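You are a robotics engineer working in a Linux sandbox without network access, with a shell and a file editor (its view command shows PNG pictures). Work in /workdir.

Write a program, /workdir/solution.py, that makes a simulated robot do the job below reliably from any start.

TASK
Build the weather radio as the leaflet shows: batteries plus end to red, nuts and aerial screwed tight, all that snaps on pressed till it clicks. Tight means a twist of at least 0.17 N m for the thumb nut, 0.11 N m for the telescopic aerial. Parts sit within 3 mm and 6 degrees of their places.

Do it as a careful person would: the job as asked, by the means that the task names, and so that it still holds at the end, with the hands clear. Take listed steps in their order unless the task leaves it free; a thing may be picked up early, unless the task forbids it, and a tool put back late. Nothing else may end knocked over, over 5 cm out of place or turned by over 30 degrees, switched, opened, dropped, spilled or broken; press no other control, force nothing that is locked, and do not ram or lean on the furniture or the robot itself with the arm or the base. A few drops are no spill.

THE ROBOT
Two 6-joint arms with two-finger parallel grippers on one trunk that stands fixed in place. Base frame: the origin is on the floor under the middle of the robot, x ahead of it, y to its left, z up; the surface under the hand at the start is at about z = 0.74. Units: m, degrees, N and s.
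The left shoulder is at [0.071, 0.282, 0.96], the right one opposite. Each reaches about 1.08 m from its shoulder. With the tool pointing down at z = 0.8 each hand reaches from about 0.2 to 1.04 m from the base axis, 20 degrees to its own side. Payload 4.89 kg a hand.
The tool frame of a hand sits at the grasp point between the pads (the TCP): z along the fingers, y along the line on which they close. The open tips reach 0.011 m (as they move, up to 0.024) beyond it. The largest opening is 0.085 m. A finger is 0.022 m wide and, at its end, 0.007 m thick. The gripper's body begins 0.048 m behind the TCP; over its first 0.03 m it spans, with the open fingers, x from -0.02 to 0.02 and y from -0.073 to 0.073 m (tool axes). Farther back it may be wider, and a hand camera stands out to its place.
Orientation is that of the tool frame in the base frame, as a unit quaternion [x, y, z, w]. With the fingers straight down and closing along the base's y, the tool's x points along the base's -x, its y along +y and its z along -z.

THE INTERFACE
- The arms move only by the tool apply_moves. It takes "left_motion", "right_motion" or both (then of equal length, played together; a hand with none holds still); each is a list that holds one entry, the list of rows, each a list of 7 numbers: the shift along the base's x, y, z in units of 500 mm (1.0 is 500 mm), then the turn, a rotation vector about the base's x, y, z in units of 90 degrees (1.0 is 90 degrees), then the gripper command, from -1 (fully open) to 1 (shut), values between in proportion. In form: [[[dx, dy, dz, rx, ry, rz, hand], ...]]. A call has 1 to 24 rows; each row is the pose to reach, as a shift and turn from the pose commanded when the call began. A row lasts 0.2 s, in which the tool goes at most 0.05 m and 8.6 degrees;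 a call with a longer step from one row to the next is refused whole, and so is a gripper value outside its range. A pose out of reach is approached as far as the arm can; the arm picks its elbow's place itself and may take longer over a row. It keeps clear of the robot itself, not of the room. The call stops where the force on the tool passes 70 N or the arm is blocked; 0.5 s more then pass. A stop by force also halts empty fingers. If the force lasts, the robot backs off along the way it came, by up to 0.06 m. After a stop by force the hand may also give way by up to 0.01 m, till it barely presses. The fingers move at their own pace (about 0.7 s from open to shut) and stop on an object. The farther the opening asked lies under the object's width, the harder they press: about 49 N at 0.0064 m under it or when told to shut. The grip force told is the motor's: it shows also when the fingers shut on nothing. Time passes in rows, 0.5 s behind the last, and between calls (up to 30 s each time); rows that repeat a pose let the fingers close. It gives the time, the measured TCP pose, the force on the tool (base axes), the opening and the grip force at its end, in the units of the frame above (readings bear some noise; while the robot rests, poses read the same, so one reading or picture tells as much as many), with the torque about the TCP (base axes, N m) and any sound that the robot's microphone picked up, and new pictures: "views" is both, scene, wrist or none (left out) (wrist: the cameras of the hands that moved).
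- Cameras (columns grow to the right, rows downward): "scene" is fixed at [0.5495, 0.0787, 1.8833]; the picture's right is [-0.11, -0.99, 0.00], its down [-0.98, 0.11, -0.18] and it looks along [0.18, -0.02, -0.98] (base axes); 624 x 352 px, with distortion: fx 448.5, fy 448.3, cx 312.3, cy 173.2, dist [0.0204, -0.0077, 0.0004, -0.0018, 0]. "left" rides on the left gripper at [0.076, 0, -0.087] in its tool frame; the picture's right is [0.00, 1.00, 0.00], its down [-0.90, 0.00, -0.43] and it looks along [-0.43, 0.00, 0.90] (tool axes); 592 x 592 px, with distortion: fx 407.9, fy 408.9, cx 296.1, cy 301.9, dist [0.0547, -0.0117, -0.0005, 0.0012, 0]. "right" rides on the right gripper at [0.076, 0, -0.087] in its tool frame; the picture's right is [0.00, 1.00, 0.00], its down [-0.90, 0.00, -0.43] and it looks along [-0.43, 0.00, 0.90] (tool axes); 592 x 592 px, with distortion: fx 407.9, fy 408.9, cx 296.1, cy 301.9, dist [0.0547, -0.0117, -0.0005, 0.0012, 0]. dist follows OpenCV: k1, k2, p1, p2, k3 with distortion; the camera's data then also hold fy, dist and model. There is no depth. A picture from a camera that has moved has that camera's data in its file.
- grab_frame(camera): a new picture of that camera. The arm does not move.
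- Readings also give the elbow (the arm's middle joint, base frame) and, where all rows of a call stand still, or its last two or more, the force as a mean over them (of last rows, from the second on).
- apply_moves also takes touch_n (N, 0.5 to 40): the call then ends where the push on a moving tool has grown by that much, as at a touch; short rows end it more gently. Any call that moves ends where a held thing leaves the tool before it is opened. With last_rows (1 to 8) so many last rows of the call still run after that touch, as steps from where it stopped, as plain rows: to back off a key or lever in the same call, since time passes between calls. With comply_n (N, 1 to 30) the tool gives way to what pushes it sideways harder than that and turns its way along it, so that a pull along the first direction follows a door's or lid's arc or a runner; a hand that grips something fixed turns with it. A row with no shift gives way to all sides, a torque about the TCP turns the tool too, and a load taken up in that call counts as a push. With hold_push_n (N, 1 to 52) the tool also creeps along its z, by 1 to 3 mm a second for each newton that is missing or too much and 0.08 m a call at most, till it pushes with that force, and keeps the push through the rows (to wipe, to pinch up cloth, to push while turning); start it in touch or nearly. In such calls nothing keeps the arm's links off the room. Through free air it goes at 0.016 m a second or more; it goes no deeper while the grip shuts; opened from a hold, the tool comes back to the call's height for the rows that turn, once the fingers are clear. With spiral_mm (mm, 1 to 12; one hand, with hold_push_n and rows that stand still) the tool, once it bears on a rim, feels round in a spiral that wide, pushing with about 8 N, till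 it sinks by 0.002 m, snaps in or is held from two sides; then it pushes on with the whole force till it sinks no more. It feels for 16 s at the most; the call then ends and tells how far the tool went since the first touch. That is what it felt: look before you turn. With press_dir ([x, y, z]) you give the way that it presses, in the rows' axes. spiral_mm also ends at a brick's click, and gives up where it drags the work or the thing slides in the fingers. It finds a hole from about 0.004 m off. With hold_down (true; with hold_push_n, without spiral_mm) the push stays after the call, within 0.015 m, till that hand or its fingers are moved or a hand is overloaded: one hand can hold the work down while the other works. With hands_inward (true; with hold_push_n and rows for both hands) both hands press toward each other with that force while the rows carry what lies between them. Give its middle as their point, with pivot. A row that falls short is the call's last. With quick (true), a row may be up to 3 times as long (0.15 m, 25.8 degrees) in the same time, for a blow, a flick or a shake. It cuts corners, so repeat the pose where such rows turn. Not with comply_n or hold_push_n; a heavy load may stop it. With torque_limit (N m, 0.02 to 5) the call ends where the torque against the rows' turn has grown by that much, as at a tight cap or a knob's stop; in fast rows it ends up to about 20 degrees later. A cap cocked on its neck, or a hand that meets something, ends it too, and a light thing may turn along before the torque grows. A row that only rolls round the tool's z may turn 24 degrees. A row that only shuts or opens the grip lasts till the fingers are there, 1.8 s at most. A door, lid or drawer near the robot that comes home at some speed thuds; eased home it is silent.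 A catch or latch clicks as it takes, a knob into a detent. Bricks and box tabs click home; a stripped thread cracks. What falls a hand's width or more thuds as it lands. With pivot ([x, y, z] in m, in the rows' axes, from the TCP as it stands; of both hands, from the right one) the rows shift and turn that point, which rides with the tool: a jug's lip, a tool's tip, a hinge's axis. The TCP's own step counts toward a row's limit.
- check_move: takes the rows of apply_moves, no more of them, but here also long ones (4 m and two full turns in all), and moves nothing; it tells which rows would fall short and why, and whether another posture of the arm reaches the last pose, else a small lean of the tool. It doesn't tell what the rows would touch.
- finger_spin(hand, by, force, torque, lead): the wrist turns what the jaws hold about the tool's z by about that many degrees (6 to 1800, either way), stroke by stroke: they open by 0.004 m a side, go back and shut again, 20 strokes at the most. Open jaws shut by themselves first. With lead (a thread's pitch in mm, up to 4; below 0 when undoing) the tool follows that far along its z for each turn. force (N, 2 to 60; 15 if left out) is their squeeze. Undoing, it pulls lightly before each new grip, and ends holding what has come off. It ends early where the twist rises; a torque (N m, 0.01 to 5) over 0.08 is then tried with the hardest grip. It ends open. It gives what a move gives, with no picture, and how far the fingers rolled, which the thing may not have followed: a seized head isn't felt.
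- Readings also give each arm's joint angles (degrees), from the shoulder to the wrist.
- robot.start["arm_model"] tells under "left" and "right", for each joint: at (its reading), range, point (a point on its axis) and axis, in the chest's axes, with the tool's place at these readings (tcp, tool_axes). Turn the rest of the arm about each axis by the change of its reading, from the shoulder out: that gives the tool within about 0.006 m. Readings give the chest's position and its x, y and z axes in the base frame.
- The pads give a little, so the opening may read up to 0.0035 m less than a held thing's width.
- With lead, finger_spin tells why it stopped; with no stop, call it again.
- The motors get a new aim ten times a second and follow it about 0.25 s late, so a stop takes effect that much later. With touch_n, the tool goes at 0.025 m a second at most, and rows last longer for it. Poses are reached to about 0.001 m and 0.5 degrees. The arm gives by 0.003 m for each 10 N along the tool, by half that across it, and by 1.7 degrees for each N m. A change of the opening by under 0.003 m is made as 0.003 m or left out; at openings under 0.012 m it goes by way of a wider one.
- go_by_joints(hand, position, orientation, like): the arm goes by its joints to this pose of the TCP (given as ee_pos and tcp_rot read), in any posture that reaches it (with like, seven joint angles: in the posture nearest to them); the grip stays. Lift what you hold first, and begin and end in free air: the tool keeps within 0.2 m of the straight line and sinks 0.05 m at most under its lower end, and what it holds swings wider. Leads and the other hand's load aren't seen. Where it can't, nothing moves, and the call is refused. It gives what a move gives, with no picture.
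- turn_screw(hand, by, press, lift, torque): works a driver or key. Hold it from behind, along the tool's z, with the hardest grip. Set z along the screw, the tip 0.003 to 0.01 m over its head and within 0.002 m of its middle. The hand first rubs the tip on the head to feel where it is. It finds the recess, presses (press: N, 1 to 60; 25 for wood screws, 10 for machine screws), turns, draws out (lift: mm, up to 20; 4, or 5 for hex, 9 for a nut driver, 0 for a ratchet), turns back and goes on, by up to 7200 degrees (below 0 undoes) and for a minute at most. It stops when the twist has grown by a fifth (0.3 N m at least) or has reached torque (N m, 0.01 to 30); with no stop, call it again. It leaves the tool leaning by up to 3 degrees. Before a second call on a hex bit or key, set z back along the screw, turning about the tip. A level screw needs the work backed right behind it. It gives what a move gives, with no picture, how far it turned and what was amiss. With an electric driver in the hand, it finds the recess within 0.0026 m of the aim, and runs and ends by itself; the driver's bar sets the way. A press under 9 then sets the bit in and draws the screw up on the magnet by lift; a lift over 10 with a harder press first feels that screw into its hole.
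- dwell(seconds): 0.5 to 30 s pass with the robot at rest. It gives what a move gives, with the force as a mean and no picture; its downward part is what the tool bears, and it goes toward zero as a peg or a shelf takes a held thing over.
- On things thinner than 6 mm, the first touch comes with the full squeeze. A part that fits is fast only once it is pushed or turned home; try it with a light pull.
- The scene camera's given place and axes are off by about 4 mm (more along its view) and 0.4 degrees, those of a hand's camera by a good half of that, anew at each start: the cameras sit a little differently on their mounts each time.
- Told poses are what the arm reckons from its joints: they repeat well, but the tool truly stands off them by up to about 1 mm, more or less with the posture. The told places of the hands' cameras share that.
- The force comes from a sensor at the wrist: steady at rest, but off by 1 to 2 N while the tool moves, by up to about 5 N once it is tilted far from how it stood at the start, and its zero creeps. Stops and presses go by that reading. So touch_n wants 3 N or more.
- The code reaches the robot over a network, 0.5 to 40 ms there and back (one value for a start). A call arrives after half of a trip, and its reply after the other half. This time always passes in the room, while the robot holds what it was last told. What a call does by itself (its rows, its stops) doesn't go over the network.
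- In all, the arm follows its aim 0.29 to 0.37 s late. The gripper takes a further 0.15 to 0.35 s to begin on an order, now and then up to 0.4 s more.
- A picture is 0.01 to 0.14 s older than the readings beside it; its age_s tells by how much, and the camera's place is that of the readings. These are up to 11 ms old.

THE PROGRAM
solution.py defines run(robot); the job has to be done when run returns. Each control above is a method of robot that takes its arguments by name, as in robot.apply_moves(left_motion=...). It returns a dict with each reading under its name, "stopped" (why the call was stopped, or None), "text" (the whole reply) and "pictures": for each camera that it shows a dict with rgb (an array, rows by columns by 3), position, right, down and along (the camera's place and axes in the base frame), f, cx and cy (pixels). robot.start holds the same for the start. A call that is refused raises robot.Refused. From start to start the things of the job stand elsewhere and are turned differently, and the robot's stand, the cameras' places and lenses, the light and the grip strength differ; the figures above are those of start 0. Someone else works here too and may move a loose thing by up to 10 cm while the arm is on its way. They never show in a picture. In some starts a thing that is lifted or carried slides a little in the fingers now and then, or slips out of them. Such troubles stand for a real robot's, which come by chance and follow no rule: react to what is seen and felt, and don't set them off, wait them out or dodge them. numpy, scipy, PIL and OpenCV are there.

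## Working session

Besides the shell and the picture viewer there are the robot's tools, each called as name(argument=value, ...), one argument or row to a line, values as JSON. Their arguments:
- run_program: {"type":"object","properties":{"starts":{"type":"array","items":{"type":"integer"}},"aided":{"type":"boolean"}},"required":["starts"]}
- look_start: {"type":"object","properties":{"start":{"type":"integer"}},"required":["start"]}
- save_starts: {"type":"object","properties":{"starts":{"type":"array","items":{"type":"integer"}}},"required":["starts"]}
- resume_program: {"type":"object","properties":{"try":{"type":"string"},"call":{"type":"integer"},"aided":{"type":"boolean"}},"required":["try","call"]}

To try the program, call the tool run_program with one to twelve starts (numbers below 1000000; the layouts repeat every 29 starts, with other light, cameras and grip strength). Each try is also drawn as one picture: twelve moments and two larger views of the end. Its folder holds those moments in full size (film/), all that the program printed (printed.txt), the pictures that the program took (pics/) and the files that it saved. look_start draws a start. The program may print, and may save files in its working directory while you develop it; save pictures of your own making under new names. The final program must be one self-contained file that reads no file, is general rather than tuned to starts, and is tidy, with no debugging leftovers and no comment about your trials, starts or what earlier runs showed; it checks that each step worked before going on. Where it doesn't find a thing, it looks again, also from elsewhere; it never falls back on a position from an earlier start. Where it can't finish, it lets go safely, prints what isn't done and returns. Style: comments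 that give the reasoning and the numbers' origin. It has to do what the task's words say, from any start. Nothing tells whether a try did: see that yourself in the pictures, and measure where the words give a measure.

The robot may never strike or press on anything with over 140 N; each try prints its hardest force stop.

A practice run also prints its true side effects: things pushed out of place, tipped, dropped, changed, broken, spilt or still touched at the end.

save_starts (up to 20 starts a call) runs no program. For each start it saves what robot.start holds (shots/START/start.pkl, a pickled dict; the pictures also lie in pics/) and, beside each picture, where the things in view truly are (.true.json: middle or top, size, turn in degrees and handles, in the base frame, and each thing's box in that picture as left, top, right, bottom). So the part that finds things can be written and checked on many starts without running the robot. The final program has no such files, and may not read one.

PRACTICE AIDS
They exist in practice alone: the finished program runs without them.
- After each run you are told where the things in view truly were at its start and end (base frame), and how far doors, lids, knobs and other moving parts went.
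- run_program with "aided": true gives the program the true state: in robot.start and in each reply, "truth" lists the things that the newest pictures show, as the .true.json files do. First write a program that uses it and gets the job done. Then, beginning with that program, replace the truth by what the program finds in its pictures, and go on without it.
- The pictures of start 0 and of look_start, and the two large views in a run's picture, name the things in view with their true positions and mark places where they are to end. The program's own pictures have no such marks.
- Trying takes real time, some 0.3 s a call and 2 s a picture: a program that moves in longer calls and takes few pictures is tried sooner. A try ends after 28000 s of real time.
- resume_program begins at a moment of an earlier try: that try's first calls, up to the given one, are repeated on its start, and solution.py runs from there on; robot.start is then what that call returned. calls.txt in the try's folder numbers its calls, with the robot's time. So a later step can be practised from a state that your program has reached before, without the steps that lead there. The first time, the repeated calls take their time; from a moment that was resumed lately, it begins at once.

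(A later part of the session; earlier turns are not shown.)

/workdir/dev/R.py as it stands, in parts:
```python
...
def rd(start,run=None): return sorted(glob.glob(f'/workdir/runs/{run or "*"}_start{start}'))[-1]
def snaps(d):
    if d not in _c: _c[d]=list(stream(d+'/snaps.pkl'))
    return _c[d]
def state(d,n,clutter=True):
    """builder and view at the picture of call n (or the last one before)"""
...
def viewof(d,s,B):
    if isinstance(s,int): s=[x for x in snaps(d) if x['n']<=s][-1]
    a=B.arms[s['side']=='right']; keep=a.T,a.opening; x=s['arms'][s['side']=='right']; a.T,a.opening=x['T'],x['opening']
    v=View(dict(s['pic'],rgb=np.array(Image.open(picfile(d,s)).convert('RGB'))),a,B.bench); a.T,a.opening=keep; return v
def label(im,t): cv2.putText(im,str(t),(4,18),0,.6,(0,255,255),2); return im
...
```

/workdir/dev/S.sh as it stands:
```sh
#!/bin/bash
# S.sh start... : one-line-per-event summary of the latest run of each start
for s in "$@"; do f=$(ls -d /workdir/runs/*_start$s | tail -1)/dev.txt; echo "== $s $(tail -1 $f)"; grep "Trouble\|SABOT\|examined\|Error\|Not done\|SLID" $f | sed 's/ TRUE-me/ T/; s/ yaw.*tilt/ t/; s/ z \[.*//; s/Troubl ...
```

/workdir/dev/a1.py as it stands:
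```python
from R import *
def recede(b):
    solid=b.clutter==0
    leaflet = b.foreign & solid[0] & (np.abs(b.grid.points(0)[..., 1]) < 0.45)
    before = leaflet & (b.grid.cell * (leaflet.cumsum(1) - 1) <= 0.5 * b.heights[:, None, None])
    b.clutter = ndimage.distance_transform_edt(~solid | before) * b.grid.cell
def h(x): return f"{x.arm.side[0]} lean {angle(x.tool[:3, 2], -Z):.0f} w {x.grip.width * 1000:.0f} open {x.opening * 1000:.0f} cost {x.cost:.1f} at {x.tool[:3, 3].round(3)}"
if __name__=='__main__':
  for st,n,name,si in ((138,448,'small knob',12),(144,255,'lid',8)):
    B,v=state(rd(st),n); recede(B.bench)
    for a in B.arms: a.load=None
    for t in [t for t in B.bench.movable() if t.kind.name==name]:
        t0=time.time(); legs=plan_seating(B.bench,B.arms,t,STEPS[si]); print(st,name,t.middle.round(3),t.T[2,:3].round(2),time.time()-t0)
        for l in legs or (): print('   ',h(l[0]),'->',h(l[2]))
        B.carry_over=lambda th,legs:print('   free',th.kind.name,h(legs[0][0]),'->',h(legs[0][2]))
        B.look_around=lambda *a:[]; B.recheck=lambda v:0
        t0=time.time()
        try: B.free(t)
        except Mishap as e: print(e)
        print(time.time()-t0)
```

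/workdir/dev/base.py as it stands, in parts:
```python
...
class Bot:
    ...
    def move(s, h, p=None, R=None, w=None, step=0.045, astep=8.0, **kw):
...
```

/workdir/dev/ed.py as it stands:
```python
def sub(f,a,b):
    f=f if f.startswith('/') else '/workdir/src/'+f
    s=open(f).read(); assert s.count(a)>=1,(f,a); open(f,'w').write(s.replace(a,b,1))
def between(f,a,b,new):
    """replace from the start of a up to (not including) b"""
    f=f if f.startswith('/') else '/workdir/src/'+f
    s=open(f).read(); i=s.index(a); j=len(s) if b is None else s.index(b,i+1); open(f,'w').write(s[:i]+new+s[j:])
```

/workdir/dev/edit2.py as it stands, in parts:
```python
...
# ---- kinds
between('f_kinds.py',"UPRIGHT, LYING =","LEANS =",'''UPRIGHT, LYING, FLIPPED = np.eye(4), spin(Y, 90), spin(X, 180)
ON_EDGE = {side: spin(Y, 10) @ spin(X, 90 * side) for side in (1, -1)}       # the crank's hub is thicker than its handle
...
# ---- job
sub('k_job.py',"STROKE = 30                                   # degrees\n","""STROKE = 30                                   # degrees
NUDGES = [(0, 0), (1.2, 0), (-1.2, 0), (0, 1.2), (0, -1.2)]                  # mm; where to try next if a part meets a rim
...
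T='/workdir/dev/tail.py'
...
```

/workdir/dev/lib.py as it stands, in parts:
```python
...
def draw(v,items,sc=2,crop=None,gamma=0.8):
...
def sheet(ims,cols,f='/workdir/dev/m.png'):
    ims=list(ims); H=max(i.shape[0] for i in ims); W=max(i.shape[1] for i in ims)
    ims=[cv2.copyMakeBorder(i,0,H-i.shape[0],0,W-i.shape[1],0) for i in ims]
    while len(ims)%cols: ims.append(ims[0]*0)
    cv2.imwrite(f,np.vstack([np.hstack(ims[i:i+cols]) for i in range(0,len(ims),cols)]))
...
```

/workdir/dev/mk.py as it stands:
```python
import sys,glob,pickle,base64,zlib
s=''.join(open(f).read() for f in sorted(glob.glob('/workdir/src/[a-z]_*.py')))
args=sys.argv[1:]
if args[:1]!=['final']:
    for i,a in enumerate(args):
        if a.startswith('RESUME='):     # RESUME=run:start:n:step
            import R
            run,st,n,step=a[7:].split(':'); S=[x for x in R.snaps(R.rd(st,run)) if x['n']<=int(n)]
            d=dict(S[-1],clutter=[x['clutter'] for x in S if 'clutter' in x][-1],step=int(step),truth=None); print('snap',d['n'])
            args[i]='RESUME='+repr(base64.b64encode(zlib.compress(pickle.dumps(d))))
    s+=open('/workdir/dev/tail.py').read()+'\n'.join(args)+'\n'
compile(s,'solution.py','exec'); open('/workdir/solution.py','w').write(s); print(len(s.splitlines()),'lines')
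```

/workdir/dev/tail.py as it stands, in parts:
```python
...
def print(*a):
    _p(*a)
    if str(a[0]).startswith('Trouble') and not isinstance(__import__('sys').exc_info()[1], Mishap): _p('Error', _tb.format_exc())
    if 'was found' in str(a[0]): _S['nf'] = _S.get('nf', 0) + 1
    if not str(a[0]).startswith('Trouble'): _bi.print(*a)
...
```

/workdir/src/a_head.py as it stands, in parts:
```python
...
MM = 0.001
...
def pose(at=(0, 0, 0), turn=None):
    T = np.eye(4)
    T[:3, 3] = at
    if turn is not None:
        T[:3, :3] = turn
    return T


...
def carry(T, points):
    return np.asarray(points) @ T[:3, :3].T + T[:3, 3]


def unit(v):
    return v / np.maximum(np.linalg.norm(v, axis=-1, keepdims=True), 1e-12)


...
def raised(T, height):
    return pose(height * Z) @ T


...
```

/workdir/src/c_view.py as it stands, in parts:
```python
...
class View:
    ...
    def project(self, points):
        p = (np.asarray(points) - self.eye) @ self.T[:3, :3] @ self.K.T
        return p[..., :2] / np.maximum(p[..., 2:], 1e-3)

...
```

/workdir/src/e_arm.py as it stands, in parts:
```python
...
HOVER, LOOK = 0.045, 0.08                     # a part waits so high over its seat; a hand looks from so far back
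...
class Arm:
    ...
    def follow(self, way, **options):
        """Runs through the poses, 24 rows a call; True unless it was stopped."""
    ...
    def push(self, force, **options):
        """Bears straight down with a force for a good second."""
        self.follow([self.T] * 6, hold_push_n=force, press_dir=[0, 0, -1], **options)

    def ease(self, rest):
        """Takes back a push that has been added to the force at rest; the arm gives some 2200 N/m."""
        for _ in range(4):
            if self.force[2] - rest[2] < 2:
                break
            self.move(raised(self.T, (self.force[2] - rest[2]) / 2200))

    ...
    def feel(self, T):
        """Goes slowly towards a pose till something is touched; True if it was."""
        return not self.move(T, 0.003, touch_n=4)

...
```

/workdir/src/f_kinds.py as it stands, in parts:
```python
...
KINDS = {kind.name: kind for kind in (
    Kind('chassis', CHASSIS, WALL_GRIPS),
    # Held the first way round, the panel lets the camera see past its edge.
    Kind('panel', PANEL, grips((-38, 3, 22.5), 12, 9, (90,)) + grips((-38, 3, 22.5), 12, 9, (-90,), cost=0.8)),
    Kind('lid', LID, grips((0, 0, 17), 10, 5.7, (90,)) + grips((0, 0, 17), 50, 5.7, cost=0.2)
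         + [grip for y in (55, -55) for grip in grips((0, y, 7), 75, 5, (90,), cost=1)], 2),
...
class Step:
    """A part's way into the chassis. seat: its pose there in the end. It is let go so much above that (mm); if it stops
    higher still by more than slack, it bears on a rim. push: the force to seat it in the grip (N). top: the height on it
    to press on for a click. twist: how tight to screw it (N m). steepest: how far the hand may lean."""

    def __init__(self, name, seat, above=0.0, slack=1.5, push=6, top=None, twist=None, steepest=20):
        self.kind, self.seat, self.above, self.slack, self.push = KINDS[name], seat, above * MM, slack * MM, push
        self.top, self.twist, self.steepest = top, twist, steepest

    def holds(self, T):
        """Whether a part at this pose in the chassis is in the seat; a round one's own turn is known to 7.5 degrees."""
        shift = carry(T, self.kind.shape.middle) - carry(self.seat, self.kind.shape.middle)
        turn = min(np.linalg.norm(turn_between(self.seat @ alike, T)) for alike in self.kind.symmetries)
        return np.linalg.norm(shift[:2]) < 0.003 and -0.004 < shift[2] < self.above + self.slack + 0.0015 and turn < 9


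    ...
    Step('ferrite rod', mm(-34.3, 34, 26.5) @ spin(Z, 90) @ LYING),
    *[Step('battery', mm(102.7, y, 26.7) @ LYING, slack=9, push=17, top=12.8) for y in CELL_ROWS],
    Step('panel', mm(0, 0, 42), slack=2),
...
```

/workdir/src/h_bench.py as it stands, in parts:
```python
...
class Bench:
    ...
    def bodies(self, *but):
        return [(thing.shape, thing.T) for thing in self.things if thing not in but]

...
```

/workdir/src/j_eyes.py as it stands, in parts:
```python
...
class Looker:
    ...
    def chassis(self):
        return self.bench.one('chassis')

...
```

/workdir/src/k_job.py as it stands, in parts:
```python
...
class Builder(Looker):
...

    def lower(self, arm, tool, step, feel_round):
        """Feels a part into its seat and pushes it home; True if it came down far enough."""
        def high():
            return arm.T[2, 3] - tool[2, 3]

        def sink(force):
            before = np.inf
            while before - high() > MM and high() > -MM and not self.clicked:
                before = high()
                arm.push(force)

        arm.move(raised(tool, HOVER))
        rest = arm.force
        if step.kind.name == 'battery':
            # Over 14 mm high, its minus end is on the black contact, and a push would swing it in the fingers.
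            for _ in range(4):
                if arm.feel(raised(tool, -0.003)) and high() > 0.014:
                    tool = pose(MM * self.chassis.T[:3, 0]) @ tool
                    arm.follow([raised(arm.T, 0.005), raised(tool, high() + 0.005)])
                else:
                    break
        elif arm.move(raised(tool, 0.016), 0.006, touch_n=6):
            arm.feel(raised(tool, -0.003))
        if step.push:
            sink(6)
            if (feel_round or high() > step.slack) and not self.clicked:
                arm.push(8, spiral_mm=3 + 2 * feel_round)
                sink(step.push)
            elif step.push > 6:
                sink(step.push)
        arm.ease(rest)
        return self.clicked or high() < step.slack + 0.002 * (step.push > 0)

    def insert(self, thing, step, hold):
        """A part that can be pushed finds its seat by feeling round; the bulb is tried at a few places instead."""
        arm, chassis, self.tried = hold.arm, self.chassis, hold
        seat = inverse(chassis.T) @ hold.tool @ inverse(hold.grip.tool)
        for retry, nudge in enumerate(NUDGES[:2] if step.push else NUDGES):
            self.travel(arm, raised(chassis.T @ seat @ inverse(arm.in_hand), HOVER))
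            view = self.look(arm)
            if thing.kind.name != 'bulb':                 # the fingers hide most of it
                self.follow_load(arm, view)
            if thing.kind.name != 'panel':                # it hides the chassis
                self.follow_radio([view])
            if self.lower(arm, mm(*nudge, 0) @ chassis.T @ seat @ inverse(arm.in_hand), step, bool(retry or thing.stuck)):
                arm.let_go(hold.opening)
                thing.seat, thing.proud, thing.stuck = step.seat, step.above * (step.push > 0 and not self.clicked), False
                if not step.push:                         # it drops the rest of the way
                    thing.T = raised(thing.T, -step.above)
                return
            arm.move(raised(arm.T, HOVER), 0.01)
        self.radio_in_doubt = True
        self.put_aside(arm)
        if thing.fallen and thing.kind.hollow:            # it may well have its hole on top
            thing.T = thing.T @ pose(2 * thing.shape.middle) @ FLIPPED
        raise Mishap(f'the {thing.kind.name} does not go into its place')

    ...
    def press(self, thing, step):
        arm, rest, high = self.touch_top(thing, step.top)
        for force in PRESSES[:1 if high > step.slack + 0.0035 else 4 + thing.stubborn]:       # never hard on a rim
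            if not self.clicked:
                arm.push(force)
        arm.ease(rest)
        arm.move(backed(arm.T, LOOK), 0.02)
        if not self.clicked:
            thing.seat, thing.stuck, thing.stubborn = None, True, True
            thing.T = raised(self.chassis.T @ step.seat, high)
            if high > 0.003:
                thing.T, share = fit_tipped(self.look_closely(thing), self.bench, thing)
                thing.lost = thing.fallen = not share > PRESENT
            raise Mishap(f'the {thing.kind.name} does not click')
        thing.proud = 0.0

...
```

```bash
cd /workdir/dev; cat > a8.py <<'E'
from a5 import *
for d in sorted(glob.glob(f'/workdir/runs/{sys.argv[1]}_start*')):
    S=snaps(d); E={'left':[],'right':[]}; C={'left':[],'right':[]}
    for s,s2 in zip(S,S[1:]):
        a=s['arms'][s['side']=='right']; T=a['T']
        if not s['truth'] or len(s['things'])!=len(s2['things']): continue
        for t,t2 in zip(s['things'],s2['things']):
            if t[0]!=t2[0] or np.allclose(t[1],t2[1]): continue
            m=carry(t2[1],KINDS[t[0]].shape.middle)
            tr=[np.array(x['centre']) for x in s['truth'] if x['name']==TRUE.get(t[0],t[0])]
            if not tr: continue
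            e=min((c-m for c in tr),key=np.linalg.norm)[:2]; ax=np.array([unit(T[:2,0]),unit(T[:2,1])])
            if np.linalg.norm(e)>0.006 or T[2,3]>0.93: continue
            if t[0]=='chassis': C[s['side']].append(np.r_[ax@e,e])
            elif t[2] is None and a['load'] is None and t[0] not in('crank',): E[s['side']].append(np.r_[ax@e,e])
    def f(x): x=np.array(x)*1000; return f"{len(x):2d} {x[:,0].mean():5.1f}{x[:,1].mean():5.1f} sd{x[:,:2].std(0).mean():4.1f}" if len(x)>3 else ' '*19
    print(d[-3:],' | '.join(f(E[k])+' ch '+f(C[k]) for k in E))
E
python a8.py '02[678]'
```

```text
116 18  -0.3 -0.0 sd 0.5 ch 14  -0.1 -0.2 sd 0.6 | 19  -0.3 -0.1 sd 0.4 ch 13   0.1 -0.3 sd 0.4
118 22  -0.5  0.1 sd 0.5 ch 24   0.6  0.5 sd 0.8 | 21   0.2  0.2 sd 0.5 ch  7   0.9  0.1 sd 0.6
124 12  -0.1  0.3 sd 0.5 ch  7  -0.3  0.5 sd 1.3 | 32  -0.1  0.1 sd 0.5 ch 26   0.3 -0.0 sd 0.5
128 15  -1.0  0.0 sd 0.5 ch 13  -0.5  0.6 sd 0.6 | 23   0.3 -0.1 sd 0.4 ch 14   0.1  0.0 sd 0.6
133 12  -0.4  0.1 sd 0.4 ch  8   0.3  0.5 sd 0.5 | 29  -0.2  0.6 sd 0.9 ch 22   0.3  1.0 sd 0.7
138 39  -0.4  0.2 sd 0.5 ch 18  -0.3  0.3 sd 0.4 | 14  -0.4  0.1 sd 0.7 ch  4  -0.2 -0.4 sd 0.7
139  4  -0.1 -0.8 sd 0.2 ch  5   0.2 -0.2 sd 0.6 | 29  -0.3  0.0 sd 0.5 ch 24   0.5 -0.0 sd 0.4
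144  6  -0.1 -0.2 sd 0.3 ch                     | 14  -0.1 -0.1 sd 0.6 ch  7   0.1  0.1 sd 0.5
149  8  -0.8 -0.0 sd 0.5 ch 11   0.4  0.4 sd 0.7 | 23  -0.6 -0.7 sd 0.7 ch 33   0.1 -0.6 sd 0.4
152 19  -0.6 -0.1 sd 0.5 ch 27  -0.5 -0.1 sd 0.5 | 14  -0.1 -0.2 sd 0.7 ch 18  -0.0 -0.5 sd 0.6
154 20  -0.8 -0.4 sd 0.6 ch 23  -0.6  0.0 sd 0.4 | 25  -0.6  0.1 sd 0.7 ch 22  -0.9  0.1 sd 0.5
155 19  -0.5  0.4 sd 0.6 ch 29   0.6  0.6 sd 0.6 | 14  -0.1  0.1 sd 0.5 ch 16   0.1  0.1 sd 0.3
156 16  -0.6  0.2 sd 0.7 ch 24  -0.2  0.1 sd 0.4 | 19  -0.6  0.8 sd 0.6 ch 24  -0.2  1.0 sd 0.8
158 16   0.2  0.4 sd 0.6 ch 26   0.5  1.1 sd 0.5 | 17   0.3  0.0 sd 0.6 ch 20  -0.0  0.2 sd 0.6
159 19   0.0  0.0 sd 1.0 ch 16   0.1 -0.4 sd 0.7 | 24  -0.6 -0.9 sd 0.6 ch 34   0.0 -1.0 sd 1.0
160 10  -0.8  0.4 sd 0.3 ch 13  -0.3  0.7 sd 0.5 | 19   0.1 -0.1 sd 0.5 ch 32  -0.3 -0.1 sd 1.0
161  8  -0.4  0.1 sd 0.5 ch 12   0.0 -0.2 sd 0.3 | 23  -0.3  0.3 sd 0.6 ch 30  -0.1 -0.1 sd 0.4
163  9  -0.2 -0.2 sd 0.4 ch 13   0.2 -0.5 sd 0.5 | 24  -0.2 -0.3 sd 0.6 ch 30   0.3 -0.7 sd 0.7
164 22  -0.4 -0.1 sd 0.5 ch 32   0.6  0.1 sd 0.5 | 11   0.7  0.2 sd 0.4 ch 12   1.0 -0.4 sd 0.7
165 17  -0.5  0.3 sd 0.4 ch 32   0.2 -0.2 sd 0.7 | 12   0.1 -0.5 sd 0.6 ch 12   1.2 -0.4 sd 0.8
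166  6   0.1  0.1 sd 0.2 ch                     | 15   0.7  0.3 sd 0.3 ch  4  -0.1 -0.2 sd 0.3
169 17   0.3 -0.2 sd 0.9 ch 19   0.6  0.2 sd 0.5 | 25  -0.1  0.8 sd 0.8 ch 24   0.2  0.5 sd 0.8
170 41   0.0  0.2 sd 0.5 ch 33   0.4  0.4 sd 0.3 | 27  -0.6  0.2 sd 1.1 ch 13   0.4  0.8 sd 0.8
171  9   0.1  0.3 sd 0.8 ch                     | 12   0.5 -0.0 sd 0.7 ch 13   0.8  0.1 sd 0.6
172                     ch                     |  4  -0.7  0.5 sd 0.3 ch                    
173  4   0.2 -0.4 sd 0.3 ch  4   0.3  0.4 sd 0.4 | 20  -0.1 -0.2 sd 0.6 ch  8  -0.0 -0.2 sd 0.6
174 40   0.3  0.4 sd 0.7 ch 29   0.3  0.1 sd 0.5 | 28  -0.1  0.1 sd 0.9 ch 17   0.1  0.2 sd 0.7
175 27  -0.7  0.6 sd 1.0 ch 18   1.1  1.2 sd 1.1 | 10  -0.6 -0.1 sd 0.6 ch  4  -0.1 -0.7 sd 0.3
```

```bash
cd /workdir/dev; cat > e.py <<'E'
from ed import *
between('k_job.py',"    def lower(self","    def insert(self",'''    def lower(self, arm, tool, step, feel_round):
        """Feels a part into its seat and pushes it home; True if it came down far enough."""
        def high():
            return arm.T[2, 3] - tool[2, 3]

        def sink(force):
            before = np.inf
            while before - high() > MM and high() > -MM and not self.clicked:
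                before = high()
                arm.push(force)

        arm.move(raised(tool, HOVER))
        rest = arm.force
        if step.lips:
            # Over 14 mm high, a battery's minus end is on the black contact, and a push would swing it in the fingers.
            for _ in range(4):
                if not arm.feel(raised(tool, -0.003)) or high() < 0.014:
                    break
                tool = pose(MM * self.chassis.T[:3, 0]) @ tool
                arm.follow([raised(arm.T, 0.005), raised(tool, high() + 0.005)])
        elif arm.move(raised(tool, 0.016), 0.006, touch_n=6):
            arm.feel(raised(tool, -0.003))
        if step.push:
            sink(6)
            if (feel_round and not step.lips or high() > step.slack + step.lips) and not self.clicked:
                arm.push(8, spiral_mm=3 + 2 * feel_round)
                sink(step.push)
            elif step.push > 6:
                sink(step.push)
        arm.ease(rest)
        return self.clicked or high() < step.slack + 0.002 * (step.push > 0)

''')
sub('k_job.py',"1 if high > step.slack + 0.0035 else","1 if high > step.slack + step.lips + 0.0035 else")
sub('f_kinds.py',"slack=9, push=17","slack=4, lips=5, push=22")
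sub('f_kinds.py',"slack=1.5, push=6,","slack=1.5, lips=0.0, push=6,")
sub('f_kinds.py',"self.top, self.twist, self.steepest = top, twist, steepest","self.lips, self.top, self.twist, self.steepest = lips * MM, top, twist, steepest")
sub('f_kinds.py',"self.above + self.slack + 0.0015","self.above + self.slack + self.lips + 0.0015")
sub('f_kinds.py',"it bears on a rim. push:","it bears on a rim. lips: by how much more springy clips may hold it up. push:")
E
python e.py; python mk.py SAB=0.25; rm -rf src_bak4; cp -r ../src src_bak4
```

```text
2095 lines
```

run_program(
  starts=[172,173,175,195,198,199,200,176],
  aided=true,
)

```text
start 172: the program ran to its end; ended at 1980 s after 868 calls; force stops 0; side effects: none; picture: runs/034_start172/film.png
truly, at the start (base frame, m): radio chassis middle [0.849, 0.078, 0.769], turned -179.0 degrees; loudspeaker middle [0.637, -0.006, 0.756], turned -32.0 degrees; dynamo middle [0.848, -0.415, 0.766], turned -88.0 degrees; tuner board middle [0.683, 0.242, 0.76], turned -97.0 degrees; radio panel middle [0.878, 0.315, 0.754], turned -93.0 degrees; ferrite rod middle [0.914, -0.288, 0.748], turned 66.0 degrees; radio battery middle [0.704, -0.215, 0.753], turned -97.0 degrees; radio battery middle [0.981, -0.163, 0.753], turned -84.0 degrees; radio battery middle [0.792, -0.139, 0.754], turned 105.0 degrees; battery lid middle [1.018, -0.297, 0.752], turned 25.0 degrees; thumb nut middle [0.776, -0.36, 0.748], turned -86.0 degrees; thumb nut middle [0.678, -0.147, 0.748], turned 60.0 degrees; telescopic aerial middle [0.631, -0.338, 0.815], turned -86.0 degrees; small knob middle [0.705, -0.046, 0.749], turned -55.0 degrees; small knob middle [0.62, 0.228, 0.749], turned 159.0 degrees; tuning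 knob middle [0.835, -0.055, 0.749], turned 69.0 degrees
truly, at the end (base frame, m): radio chassis middle [0.758, 0.079, 0.769], turned 150.0 degrees; radio panel middle [0.792, 0.06, 0.796], turned 149.0 degrees; battery lid middle [0.671, 0.131, 0.789], turned -31.0 degrees; thumb nut middle [0.726, 0.113, 0.794], turned -84.0 degrees; thumb nut middle [0.869, 0.027, 0.794], turned 47.0 degrees; telescopic aerial middle [0.832, -0.036, 0.853], turned -98.0 degrees; small knob middle [0.864, 0.071, 0.796], turned -130.0 degrees; small knob middle [0.827, 0.093, 0.796], turned -35.0 degrees; tuning knob middle [0.784, 0.118, 0.796], turned 51.0 degrees; winding crank middle [0.713, 0.064, 0.802], turned 152.0 degrees; lamp dome middle [0.749, 0.153, 0.799], turned 32.0 degrees; parts rest middle [0.627, -0.28, 0.75], turned -86.0 degrees; check valve middle [0.68, -0.675, 0.751], turned -90.0 degrees; pump knob middle [0.76, -0.58, 0.754], turned -90.0 degrees
Not done: []

start 173: the program ran to its end; ended at 4444 s after 1854 calls; force stops 0; side effects: rd aerial on the floor; picture: runs/034_start173/film.png
truly, at the start (base frame, m): radio chassis middle [0.855, 0.051, 0.769], turned -95.0 degrees; loudspeaker middle [1.031, -0.095, 0.756], turned -18.0 degrees; dynamo middle [0.716, -0.1, 0.766], turned 23.0 degrees; tuner board middle [0.851, 0.434, 0.76], turned -9.0 degrees; radio panel middle [0.929, 0.3, 0.754], turned 1.0 degrees; ferrite rod middle [0.665, -0.329, 0.748], turned 4.0 degrees; radio battery middle [0.87, -0.349, 0.753], turned -49.0 degrees; radio battery middle [0.742, -0.348, 0.753], turned -60.0 degrees; radio battery middle [0.812, -0.146, 0.753], turned 93.0 degrees; battery lid middle [1.085, -0.265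, 0.752], turned 4.0 degrees; thumb nut middle [1.061, 0.111, 0.748], turned 139.0 degrees; thumb nut middle [0.697, 0.026, 0.748], turned 156.0 degrees; telescopic aerial middle [0.698, -0.278, 0.815], turned -90.0 degrees; small knob middle [0.691, 0.213, 0.749], turned -158.0 degrees; small knob middle [0.769, 0.31, 0.749], turned 138.0 degrees; tuning knob middle [0.641, -0.007, 0.749], turned -131.0 degrees
truly, at the end (base frame, m): radio chassis middle [0.821, 0.049, 0.769], turned -96.0 degrees; radio panel middle [0.825, 0.088, 0.796], turned -96.0 degrees; battery lid middle [0.812, -0.052, 0.789], turned 84.0 degrees; thumb nut middle [0.804, 0.005, 0.794], turned 135.0 degrees; thumb nut middle [0.822, 0.171, 0.794], turned 137.0 degrees; telescopic aerial middle [0.439, -0.27, 0.007], turned -151.0 degrees; small knob middle [0.785, 0.148, 0.796], turned -132.0 degrees; small knob middle [0.781, 0.105, 0.796], turned 30.0 degrees; tuning knob middle [0.776, 0.056, 0.796], turned -44.0 degrees; winding crank middle [0.854, 0.014, 0.802], turned -95.0 degrees; alert lamp middle [0.759, 0.013, 0.795], turned 75.0 degrees; lamp dome middle [0.722, 0.25, 0.753], turned -105.0 degrees; check valve middle [0.73, -0.625, 0.751], turned -90.0 degrees; radio leaflet middle [1.216, 0.076, 0.873], turned -90.0 degrees
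le "solution.py", line 1993, in _search
    if _S.get('nf', 0) >= 2: raise _Quit('gave up searching')
                             ^^^^^^^^^^^^^^^^^^^^^^^^^^^^^^^^
<run_path>._Quit: gave up searching

start 175: the program ran to its end; ended at 2883 s after 1259 calls; force stops 0; side effects: none; picture: runs/034_start175/film.png
truly, at the start (base frame, m): radio chassis middle [0.908, 0.037, 0.769], turned 92.0 degrees; loudspeaker middle [0.726, -0.133, 0.756], turned -87.0 degrees; dynamo middle [0.65, -0.354, 0.766], turned -14.0 degrees; tuner board middle [0.745, 0.282, 0.76], turned -91.0 degrees; radio panel middle [0.903, 0.398, 0.754], turned -10.0 degrees; ferrite rod middle [0.719, 0.108, 0.748], turned 38.0 degrees; radio battery middle [0.779, 0.037, 0.753], turned 88.0 degrees; radio battery middle [0.646, 0.015, 0.753], turned 91.0 degrees; radio battery middle [0.844, -0.393, 0.753], turned 132.0 degrees; battery lid middle [1.027, -0.305, 0.752], turned 143.0 degrees; thumb nut middle [0.677, 0.323, 0.748], turned -12.0 degrees; thumb nut middle [0.787, 0.094, 0.748], turned 153.0 degrees; telescopic aerial middle [0.64, -0.27, 0.815], turned -88.0 degrees; small knob middle [0.649, 0.122, 0.749], turned 55.0 degrees; small knob middle [0.691, 0.189, 0.749], turned 53.0 degrees; tuning knob middle [0.708, -0.009, 0.749], turned 60.0 degrees
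truly, at the end (base frame, m): radio chassis middle [0.832, 0.096, 0.769], turned 71.0 degrees; radio panel middle [0.819, 0.059, 0.796], turned 71.0 degrees; battery lid middle [0.866, 0.191, 0.789], turned -110.0 degrees; thumb nut middle [0.859, 0.134, 0.794], turned 152.0 degrees; thumb nut middle [0.802, -0.023, 0.794], turned 82.0 degrees; telescopic aerial middle [0.733, 0.001, 0.853], turned -99.0 degrees; small knob middle [0.859, 0.031, 0.796], turned 24.0 degrees; small knob middle [0.845, -0.01, 0.796], turned 98.0 degrees; tuning knob middle [0.875, 0.078, 0.796], turned 128.0 degrees; winding crank middle [0.808, 0.137, 0.802], turned 70.0 degrees; lamp dome middle [0.901, 0.118, 0.799], turned 92.0 degrees; check valve middle [0.68, -0.625, 0.751], turned -90.0 degrees; parts rest middle [0.638, -0.212, 0.75], turned -88.0 degrees; pump knob middle [0.76, -0.53, 0.754], turned -90.0 degrees
Not done: []

start 195: the program ran to its end; ended at 1719 s after 755 calls; force stops 0; side effects: none; picture: runs/034_start195/film.png
truly, at the start (base frame, m): radio chassis middle [0.802, -0.001, 0.769], turned -89.0 degrees; loudspeaker middle [0.806, -0.408, 0.756], turned 104.0 degrees; dynamo middle [0.646, 0.051, 0.766], turned 66.0 degrees; tuner board middle [0.668, 0.399, 0.76], turned -1.0 degrees; radio panel middle [0.92, 0.311, 0.754], turned -91.0 degrees; ferrite rod middle [0.661, -0.399, 0.748], turned -9.0 degrees; radio battery middle [0.944, -0.072, 0.753], turned -70.0 degrees; radio battery middle [0.99, -0.186, 0.753], turned 96.0 degrees; radio battery middle [0.755, -0.232, 0.753], turned -142.0 degrees; battery lid middle [1.0, -0.32, 0.752], turned -121.0 degrees; thumb nut middle [0.955, 0.019, 0.748], turned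 -150.0 degrees; thumb nut middle [0.724, -0.354, 0.748], turned -155.0 degrees; telescopic aerial middle [0.631, -0.306, 0.815], turned -105.0 degrees; small knob middle [1.009, 0.063, 0.749], turned 74.0 degrees; small knob middle [0.729, 0.301, 0.749], turned -78.0 degrees; tuning knob middle [0.76, 0.191, 0.749], turned -23.0 degrees
truly, at the end (base frame, m): radio chassis middle [0.801, 0.001, 0.769], turned -89.0 degrees; radio panel middle [0.8, 0.04, 0.796], turned -88.0 degrees; battery lid middle [0.804, -0.101, 0.789], turned -89.0 degrees; thumb nut middle [0.787, 0.122, 0.794], turned -136.0 degrees; thumb nut middle [0.789, -0.045, 0.794], turned -119.0 degrees; telescopic aerial middle [0.86, 0.124, 0.853], turned -116.0 degrees; small knob middle [0.754, 0.052, 0.796], turned 61.0 degrees; small knob middle [0.753, 0.094, 0.796], turned -46.0 degrees; tuning knob middle [0.756, 0.002, 0.796], turned -43.0 degrees; winding crank middle [0.839, -0.029, 0.802], turned -89.0 degrees; lamp dome middle [0.745, -0.045, 0.799], turned 123.0 degrees; parts rest middle [0.646, -0.249, 0.75], turned -105.0 degrees; check valve middle [0.68, -0.675, 0.751], turned -90.0 degrees; pump knob middle [0.76, -0.58, 0.754], turned -90.0 degrees
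Not done: []

start 198: the program ran to its end; ended at 2732 s after 1114 calls; force stops 0; side effects: rd nut1 on the floor; picture: runs/034_start198/film.png
truly, at the start (base frame, m): radio chassis middle [0.815, -0.005, 0.769], turned -90.0 degrees; loudspeaker middle [0.73, -0.424, 0.756], turned -35.0 degrees; dynamo middle [0.816, -0.454, 0.766], turned 59.0 degrees; tuner board middle [0.737, 0.222, 0.76], turned -96.0 degrees; radio panel middle [0.885, 0.297, 0.754], turned -82.0 degrees; ferrite rod middle [0.708, -0.096, 0.748], turned -78.0 degrees; radio battery middle [0.94, 0.04, 0.753], turned -95.0 degrees; radio battery middle [0.848, -0.279, 0.758], turned 1.0 degrees; radio battery middle [0.777, -0.213, 0.753], turned 80.0 degrees; battery lid middle [1.043, -0.316, 0.752], turned 3.0 degrees; thumb nut middle [0.675, 0.253, 0.748], turned 26.0 degrees; thumb nut middle [0.652, -0.431, 0.748], turned -111.0 degrees; telescopic aerial middle [0.667, -0.346, 0.815], turned -103.0 degrees; small knob middle [0.674, 0.141, 0.749], turned -90.0 degrees; small knob middle [0.979, -0.146, 0.749], turned 105.0 degrees; tuning knob middle [0.656, 0.034, 0.749], turned -126.0 degrees
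truly, at the end (base frame, m): 
Not done: ['thumb nut', 'bulb']

start 199: the program ran to its end; ended at 1957 s after 861 calls; force stops 0; side effects: rd knob2 on the floor; picture: runs/034_start199/film.png
truly, at the start (base frame, m): radio chassis middle [0.825, 0.094, 0.769], turned 3.0 degrees; loudspeaker middle [0.907, -0.299, 0.756], turned -51.0 degrees; dynamo middle [0.615, 0.053, 0.766], turned -57.0 degrees; tuner board middle [0.724, 0.474, 0.76], turned -15.0 degrees; radio panel middle [0.92, 0.354, 0.754], turned 96.0 degrees; ferrite rod middle [0.689, -0.182, 0.748], turned -91.0 degrees; radio battery middle [0.73, -0.049, 0.753], turned 56.0 degrees; radio battery middle [0.814, -0.286, 0.753], turned 8.0 degrees; radio battery middle [1.031, -0.195, 0.753], turned 162.0 degrees; battery lid middle [0.945, -0.165, 0.752], turned 0.0 degrees; thumb nut middle [0.921, -0.048, 0.748], turned 79.0 degrees; thumb nut middle [0.705, -0.041, 0.748], turned 135.0 degrees; telescopic aerial middle [0.63, -0.263, 0.815], turned -91.0 degrees; small knob middle [0.773, 0.214, 0.749], turned -46.0 degrees; small knob middle [0.626, 0.282, 0.749], turned 159.0 degrees; tuning knob middle [0.641, 0.159, 0.749], turned 103.0 degrees
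truly, at the end (base frame, m): radio chassis middle [0.776, 0.093, 0.769], turned 4.0 degrees; tuner board middle [0.731, 0.043, 0.778], turned 4.0 degrees; radio panel middle [0.737, 0.09, 0.796], turned 4.0 degrees; battery lid middle [0.877, 0.099, 0.789], turned 4.0 degrees; thumb nut middle [0.821, 0.082, 0.794], turned 112.0 degrees; thumb nut middle [0.655, 0.074, 0.794], turned -176.0 degrees; telescopic aerial middle [0.66, -0.235, 0.752], turned 88.0 degrees; small knob middle [0.684, 0.04, 0.796], turned 3.0 degrees; small knob middle [0.587, 0.3, 0.011], turned -66.0 degrees; tuning knob middle [0.777, 0.047, 0.796], turned 122.0 degrees; winding crank middle [0.804, 0.13, 0.802], turned 5.0 degrees; lamp dome middle [0.824, 0.037, 0.799], turned 133.0 degrees; check valve middle [0.68, -0.575, 0.751], turned -90.0 degrees; pump knob middle [0.76, -0.48, 0.754], turned -90.0 degrees; parts rest middle [0.631, -0.205, 0.75], turned -90.0 degrees; gasket middle [0.675, -0.675, 0.757], turned -90.0 degrees
Not done: ['small knob', 'aerial']

start 200: the program ran to its end; ended at 2087 s after 894 calls; force stops 0; side effects: none; picture: runs/034_start200/film.png
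truly, at the start (base frame, m): radio chassis middle [0.81, -0.005, 0.769], turned -88.0 degrees; loudspeaker middle [0.73, -0.2, 0.756], turned -160.0 degrees; dynamo middle [0.802, -0.455, 0.766], turned 154.0 degrees; tuner board middle [0.708, 0.353, 0.76], turned -94.0 degrees; radio panel middle [0.869, 0.326, 0.754], turned -100.0 degrees; ferrite rod middle [0.756, -0.318, 0.748], turned 10.0 degrees; radio battery middle [0.941, 0.011, 0.753], turned -94.0 degrees; radio battery middle [0.811, -0.227, 0.758], turned 99.0 degrees; radio battery middle [0.937, -0.064, 0.753], turned -6.0 degrees; battery lid middle [0.952, -0.256, 0.752], turned -178.0 degrees; thumb nut middle [0.667, -0.02, 0.748], turned 72.0 degrees; thumb nut middle [0.999, -0.068, 0.748], turned 96.0 degrees; telescopic aerial middle [0.632, -0.285, 0.815], turned -95.0 degrees; small knob middle [0.933, 0.124, 0.749], turned -153.0 degrees; small knob middle [0.683, 0.048, 0.749], turned -54.0 degrees; tuning knob middle [0.687, 0.124, 0.749], turned 156.0 degrees
truly, at the end (base frame, m): radio chassis middle [0.81, -0.004, 0.769], turned -88.0 degrees; radio panel middle [0.808, 0.035, 0.796], turned -88.0 degrees; battery lid middle [0.813, -0.106, 0.789], turned 92.0 degrees; thumb nut middle [0.795, 0.117, 0.794], turned 55.0 degrees; thumb nut middle [0.798, -0.05, 0.794], turned 62.0 degrees; telescopic aerial middle [0.868, 0.119, 0.853], turned -98.0 degrees; small knob middle [0.763, 0.046, 0.796], turned 160.0 degrees; small knob middle [0.761, 0.089, 0.796], turned -6.0 degrees; tuning knob middle [0.765, -0.004, 0.796], turned 95.0 degrees; winding crank middle [0.847, -0.034, 0.802], turned -89.0 degrees; lamp dome middle [0.753, -0.05, 0.799], turned 120.0 degrees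; parts rest middle [0.638, -0.227, 0.75], turned -95.0 degrees; check valve middle [0.68, -0.675, 0.751], turned -90.0 degrees; pump knob middle [0.76, -0.58, 0.754], turned -90.0 degrees
Not done: []

start 176: the program ran to its end; ended at 742 s after 321 calls; force stops 0; side effects: none; picture: runs/034_start176/film.png
truly, at the start (base frame, m): radio chassis middle [0.875, 0.049, 0.769], turned -90.0 degrees; loudspeaker middle [0.792, -0.138, 0.756], turned -173.0 degrees; dynamo middle [0.787, -0.228, 0.766], turned 142.0 degrees; tuner board middle [0.814, 0.326, 0.76], turned -90.0 degrees; radio panel middle [0.948, 0.341, 0.754], turned 89.0 degrees; ferrite rod middle [0.783, -0.324, 0.748], turned 155.0 degrees; radio battery middle [0.924, -0.339, 0.753], turned -19.0 degrees; radio battery middle [0.7, -0.34, 0.753], turned -115.0 degrees; radio battery middle [0.999, -0.047, 0.753], turned 59.0 degrees; battery lid middle [1.091, -0.283, 0.752], turned 42.0 degrees; thumb nut middle [0.694, 0.268, 0.748], turned -40.0 degrees; thumb nut middle [1.0, 0.058, 0.748], turned -140.0 degrees; telescopic aerial middle [0.708, -0.252, 0.815], turned -92.0 degrees; small knob middle [0.657, 0.171, 0.749], turned -150.0 degrees; small knob middle [0.768, 0.23, 0.749], turned -169.0 degrees; tuning knob middle [0.736, 0.009, 0.749], turned 31.0 degrees
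truly, at the end (base frame, m): radio chassis middle [0.841, 0.069, 0.769], turned -92.0 degrees; loudspeaker middle [0.868, 0.159, 0.762], turned 142.0 degrees; dynamo middle [0.876, 0.048, 0.772], turned -91.0 degrees; tuner board middle [0.796, 0.118, 0.778], turned -91.0 degrees; radio panel middle [0.948, 0.341, 0.754], turned 89.0 degrees; ferrite rod middle [0.868, 0.082, 0.754], turned -1.0 degrees; radio battery middle [0.924, -0.339, 0.753], turned -19.0 degrees; radio battery middle [0.7, -0.34, 0.753], turned -115.0 degrees; radio battery middle [0.999, -0.047, 0.753], turned 59.0 degrees; battery lid middle [1.091, -0.283, 0.752], turned 42.0 degrees; thumb nut middle [0.694, 0.268, 0.748], turned -40.0 degrees; thumb nut middle [1.0, 0.058, 0.748], turned -140.0 degrees; telescopic aerial middle [0.708, -0.252, 0.815], turned -92.0 degrees; small knob middle [0.657, 0.171, 0.749], turned -150.0 degrees; small knob middle [0.764, 0.439, 0.749], turned -154.0 degrees; tuning knob middle [0.744, 0.327, 0.749], turned 45.0 degrees
Not done: ['ferrite rod']
```

```bash
cd /workdir; dev/S.sh 172 173 175 195 198 199 200 176 | grep -v "SLID\|examined.*True" | awk '{k=$0; sub(/^\[[0-9]*\] /,"",k); if(k!=p)print; p=k}'
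```

```text
== 172 [868] END cpu 106
[111] ! radio is not where it was.
[221] SABOTAGE tilt battery
[482] SABOTAGE hover small knob
[557] ! small knob does not go into its place.
[709] SABOTAGE flip cap
[868] Not done: []
== 173 [1854] END cpu 427
[70] ! dynamo slipped out of the fingers.
[90] ! fingers met something on their way to the dynamo.
[110] ! dynamo is not where it was.
[130] SABOTAGE tilt dynamo
[153] ! dynamo slipped out of the fingers.
[250] ! ferrite rod is not where it was.
[292] SABOTAGE move battery
[373] ! battery does not go into its place.
[388] SABOTAGE tilt battery
[443] SABOTAGE move battery
[508] SABOTAGE tilt lid
[632] SABOTAGE move tuning knob
[683] ! tuning knob does not go into its place.
[760] SABOTAGE tilt small knob
[809] SABOTAGE move small knob
[831] SABOTAGE tilt small knob
[922] ! small knob does not go into its place.
[1048] SABOTAGE hover bulb
[1072] SABOTAGE tilt bulb
[1121] ! bulb does not click.
[1125] Trouble: no hand can bring the bulb to its place.
[1193] ! cap does not go into its place.
[1368] ! cap does not click.
[1403] ! cap does not go into its place.
[1456] ! cap does not click.
[1539] ! cap does not go into its place.
[1592] ! cap does not click.
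[1627] ! cap does not go into its place.
[1683] SABOTAGE tilt aerial
[1696] examined aerial False [0.843 -0.153 0.751] up [-0.99 0 0.15] T [-404.0 -117.0 -744.0] t 93
[1714] examined aerial False [0.91 -0.532 0.807] up [0 0 1.0] T [-471.0 262.0 -800.0] t 93
[1738] examined aerial False [0.861 -0.526 0.749] up [-1.0 0 0] T [-422.0 256.0 -742.0] t 93
[1749] examined aerial False [0.903 0.021 0.747] up [-0.99 0.13 0.09] T [-464.0 -291.0 -740.0] t 93
[1765] examined aerial False [0.785 0.114 0.795] up [-1.0 0 0] T [-346.0 -384.0 -788.0] t 93
[1773] Trouble: no aerial was found.
[1784] examined aerial False [0.669 -0.297 0.749] up [-1.0 0 0] T [-230.0 27.0 -742.0] t 93
[1802] examined aerial False [0.91 -0.534 0.807] up [0 0 1.0] T [-471.0 264.0 -800.0] t 93
[1812] examined aerial False [0.899 -0.035 0.749] up [-1.0 0 0] T [-460.0 -235.0 -742.0] t 93
[1846] examined aerial False [0.903 0.041 0.763] up [-0.98 0 0.19] T [-464.0 -311.0 -756.0] t 93
[1854] Trouble: no aerial was found.
== 175 [1259] END cpu 257
[59] SABOTAGE tilt tuning knob
[93] SABOTAGE move tuning knob
[132] SABOTAGE tilt battery
[222] SABOTAGE hover loudspeaker
[237] examined loudspeaker False [0.815 0.02 0.767] up [-0.88 0 0.47] 
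[294] Trouble: no loudspeaker was found.
[323] ! loudspeaker is not where it was.
[338] SABOTAGE hover loudspeaker
[357] Trouble: no hand can bring the loudspeaker to its place.
[488] ! battery is not where it was.
[638] SABOTAGE hover thumb nut
[668] SABOTAGE flip thumb nut
[729] SABOTAGE move thumb nut
[751] SABOTAGE tilt thumb nut
[802] ! thumb nut does not go into its place.
[911] ! tuning knob does not go into its place.
[1012] ! small knob does not click.
[1259] Not done: []
== 195 [755] END cpu 106
[89] SABOTAGE hover tuner board
[205] ! battery is not where it was.
[248] SABOTAGE tilt panel
[289] SABOTAGE tilt lid
[343] SABOTAGE tilt thumb nut
[615] SABOTAGE move bulb
[755] Not done: []
== 198 [1114] END cpu 331
[43] SABOTAGE tilt dynamo
[81] ! loudspeaker is not where it was.
[188] SABOTAGE tilt battery
[298] SABOTAGE hover panel
[319] SABOTAGE tilt panel
[340] SABOTAGE move panel
[409] SABOTAGE hover thumb nut
[538] ! thumb nut does not go into its place.
[573] ! thumb nut slipped out of the fingers.
[587] examined thumb nut False [0.796 0.107 0.805] up [0.02 -0.12 -0.99] 
[613] SABOTAGE tilt thumb nut
[625] examined thumb nut False [0.809 0.126 0.778] up [-0.98 -0.06 0.19] 
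[649] examined thumb nut False [0.798 0.106 0.809] up [-0.15 0.22 -0.96] 
[665] Trouble: no hand can bring the thumb nut to its place.
[797] SABOTAGE move crank
[870] SABOTAGE hover bulb
[888] ! fingers met something on their way to the bulb.
[894] Trouble: no hand can bring the bulb to its place.
[939] SABOTAGE move cap
[988] ! cap does not go into its place.
[1114] Not done: ['thumb nut', 'bulb']
== 199 [861] END cpu 116
[51] ! dynamo is not where it was.
[70] SABOTAGE tilt dynamo
[228] SABOTAGE tilt battery
[251] ! battery slipped out of the fingers.
[298] SABOTAGE tilt battery
[331] ! battery is not where it was.
[390] ! lid slipped out of the fingers.
[545] SABOTAGE tilt small knob
[559] examined small knob False [0.448 0.264 0.748] up [0 0 1.0] T [325.0 -50.0 1.0] t 0
[605] ! fingers met something on their way to the small knob.
[684] ! small knob is not in the fingers as planned.
[801] SABOTAGE tilt aerial
[818] ! fingers met something on their way to the aerial.
[824] Trouble: no hand can bring the aerial to its place.
[861] Not done: ['small knob', 'aerial']
== 200 [894] END cpu 111
[132] SABOTAGE hover battery
[267] SABOTAGE move lid
[323] SABOTAGE move thumb nut
[488] SABOTAGE tilt small knob
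[595] ! small knob does not go into its place.
[750] SABOTAGE move cap
[833] SABOTAGE move aerial
[894] Not done: []
== 176 [321] END cpu 98
[59] SABOTAGE tilt bulb
[82] SABOTAGE move tuning knob
[131] SABOTAGE tilt dynamo
[190] SABOTAGE tilt loudspeaker
[261] SABOTAGE hover ferrite rod
[280] Trouble: no hand can bring the ferrite rod to its place.
[321] Not done: ['ferrite rod']
```

```bash
cd /workdir; cat > dev/N.sh <<'E'
#!/bin/bash
# N.sh start fromCall toCall : trimmed log without the rechecks of others
f=$(ls -d /workdir/runs/${R:-*}_start$1 | tail -1)/dev.txt
awk -F'[][]' "\$2>=$2 && \$2<=$3" $f | grep -v "RECOVER\|eased" | sed 's/ TRUE-me/ T/; s/ yaw.*tilt/ t/; s/ z \[0.*//; s/apply_ //; s/-0\.0\b/0/g; s/\([0-9]\)\.0\b/\1/g; s/share //; s/  */ /g; s/ tz [-0-9.]*//' | awk '{k=$0; sub(/^\[[0-9]*\] /,"",k); sub(/cpu.*/,"",k); if(!(k in s))print; s[k]}' | cut -c1-${W:-130}
E
chmod +x dev/N.sh; dev/N.sh 173 1072 1160 | grep -v "refit cap"; echo; dev/N.sh 198 870 900 | grep -v "refit cap"
```

```text
[1072] SABOTAGE tilt bulb
[1074] Trouble: the bulb was dropped on purpose.
[1076] SEARCH bulb
[1081] find bulb 0.37 [0.647 -0.015 0.747][-1 0 0]
[1087] examined bulb True [0.647 -0.015 0.747] up [-1 0 0] 
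[1087] STEP 15 bulb cpu 160 t 2439
[1087] take bulb l lean 45 w 14 open 36 cost 1.3 at [0.625 -0.011 0.766]
[1091] refit bulb 1 0.59 [1.4 -1.2 0][0 0 1.4] 
[1093] refit bulb 2 0.56 [-0.9 0.5 0][0 0 0.1] 
[1095] gripped 13.5 F [-2.2 -2.3 1.4]
[1096] sight 0.42 [0.3 -0.1 0][0 0 0] 
[1097] insert bulb l lean 45 w 14 open 36 cost 1.3 at [0.747 -0.003 0.818]
[1101] refit chassis 1 0.78 [-0.1 0.8 0][0 0 0.1] 
[1104] lowered True [-0.5 0 -3.2][-0.1 0.4 -0.3] F [-1 -1.6 0.4] []
[1107] refit chassis 1 0.73 [0 0.5 0][0 0 0] 
[1107] inspect bulb 0.80 [1.2 0.5 0.2][-2.9 2.6 0] 
[1107] approach bulb l lean 0 w 0 open 0 cost 0 at [0.758 0.014 0.836]
[1109] refit chassis 1 0.72 [1.1 -1.2 0][0 0 0.3] 
[1111] l {'touch_': 4} at [759.1 12.5 837.3] F [-0.6 -0.7 0.1] w 0 | touch
[1111] top high 9.3 z 837.3
[1112] l {'hold_p': 15} at [760 12.5 836] F [-1.2 0.1 15] w 0 | 
[1121] Trouble: the bulb does not click.
[1121] FREE bulb
[1125] refit bulb 2 0.63 [-1 -0.4 0][-0.3 -0.2 0.1] 
[1125] Trouble: no hand can bring the bulb to its place.
[1129] refit bulb 2 0.64 [0.7 0.2 0][-0.5 -0.4 0.2] 
[1133] refit bulb 2 0.63 [0.4 0.1 0][-0.5 -0.4 0.2] 
[1137] refit bulb 2 0.70 [0 0 0][-0.6 -0.5 0.2] 
[1141] refit bulb 2 0.68 [0.4 -0.1 0][-0.5 -0.5 0.2] 
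[1145] refit bulb 2 0.68 [0.1 0 0][-0.4 -0.5 0.2] 
[1149] refit bulb 2 0.69 [0.8 -0.3 0][-0.2 -0.2 0.1] 
[1153] refit bulb 2 0.70 [-0.5 0 0][-0.1 -0.2 0.1] 
[1157] refit bulb 2 0.73 [0.1 0.1 0][-0.1 -0.2 0.1] 
[1157] STEP 16 cap cpu 271 t 2709
[1157] take cap l lean 0 w 30 open 52 cost 0 at [0.784 0.233 0.775]

[870] SABOTAGE hover bulb
[872] Trouble: the bulb was dropped on purpose.
[872] SEARCH bulb
[876] find bulb 0.29 [0.742 -0.017 0.793][-1 0 0]
[882] examined bulb True [0.741 -0.02 0.787] up [-0.89 0.23 0.4] 
[882] STEP 15 bulb cpu 288 t 2121
[882] take bulb r lean 25 w 14 open 22 cost 2.1 at [0.737 -0.034 0.813]
[885] refit bulb 1 0.62 [-0.4 -2.3 -1][0.8 -0.4 -1] 
[887] refit bulb 2 0.62 [-0.1 -0.5 0][0.9 -0.4 -0.9] 
[888] r {'touch_': 6} at [735.8 -37.6 814.7] F [-0.1 -0.2 3.8] w 0.0219 | touch
[888] Trouble: the fingers met something on their way to the bulb.
[890] FREE bulb
[894] refit bulb 2 0.52 [0.5 -2.8 0][0 0.4 1.1] 
[894] Trouble: no hand can bring the bulb to its place.
[898] refit bulb 2 0.56 [0 -0.3 0][0 0 0] 
```

```bash
cd /workdir/dev; cat > C.py <<'E'
# python C.py [-r crop] [-s scale] start:n:name ... -> crops round the named thing (pose after that picture's fit)
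from R import *
A=sys.argv[1:]; crop,sc,run=150,2,None
while A[0][0]=='-':
    if A[0]=='-r': crop=int(A[1])
    elif A[0]=='-R': run=A[1]
    else: sc=float(A[1])
    A=A[2:]
ims=[]
for spec in A:
    st,ns,name,*at=spec.split(':'); d=rd(st,run)
    for n in map(int,ns.split(',')):
        nxt=int(at[0]) if at else min([s['n'] for s in snaps(d) if s['n']>n] or [n]); B,_=state(d,nxt,False); v=viewof(d,n,B)
        ts=[t for t in B.bench.things if t.kind.name.startswith(name)]
        t=min(ts,key=lambda t:np.linalg.norm(v.project(t.middle)-(296,230))+300*(t.seat is not None))
        ims.append(label(draw(v,[(t.shape,t.T,B.bench.bodies(t))],sc,crop),f'{st}:{n}'))
sheet(ims,min(len(ims),max(1,1500//(2*crop))))
E
OPENBLAS_NUM_THREADS=1 python C.py 173:1093:bulb 173:1101:bulb:1101 173:1117,1119,1121:bulb:1123 198:878,880,882:bulb:885 198:887,894:bulb
```

```text
(no output)
```

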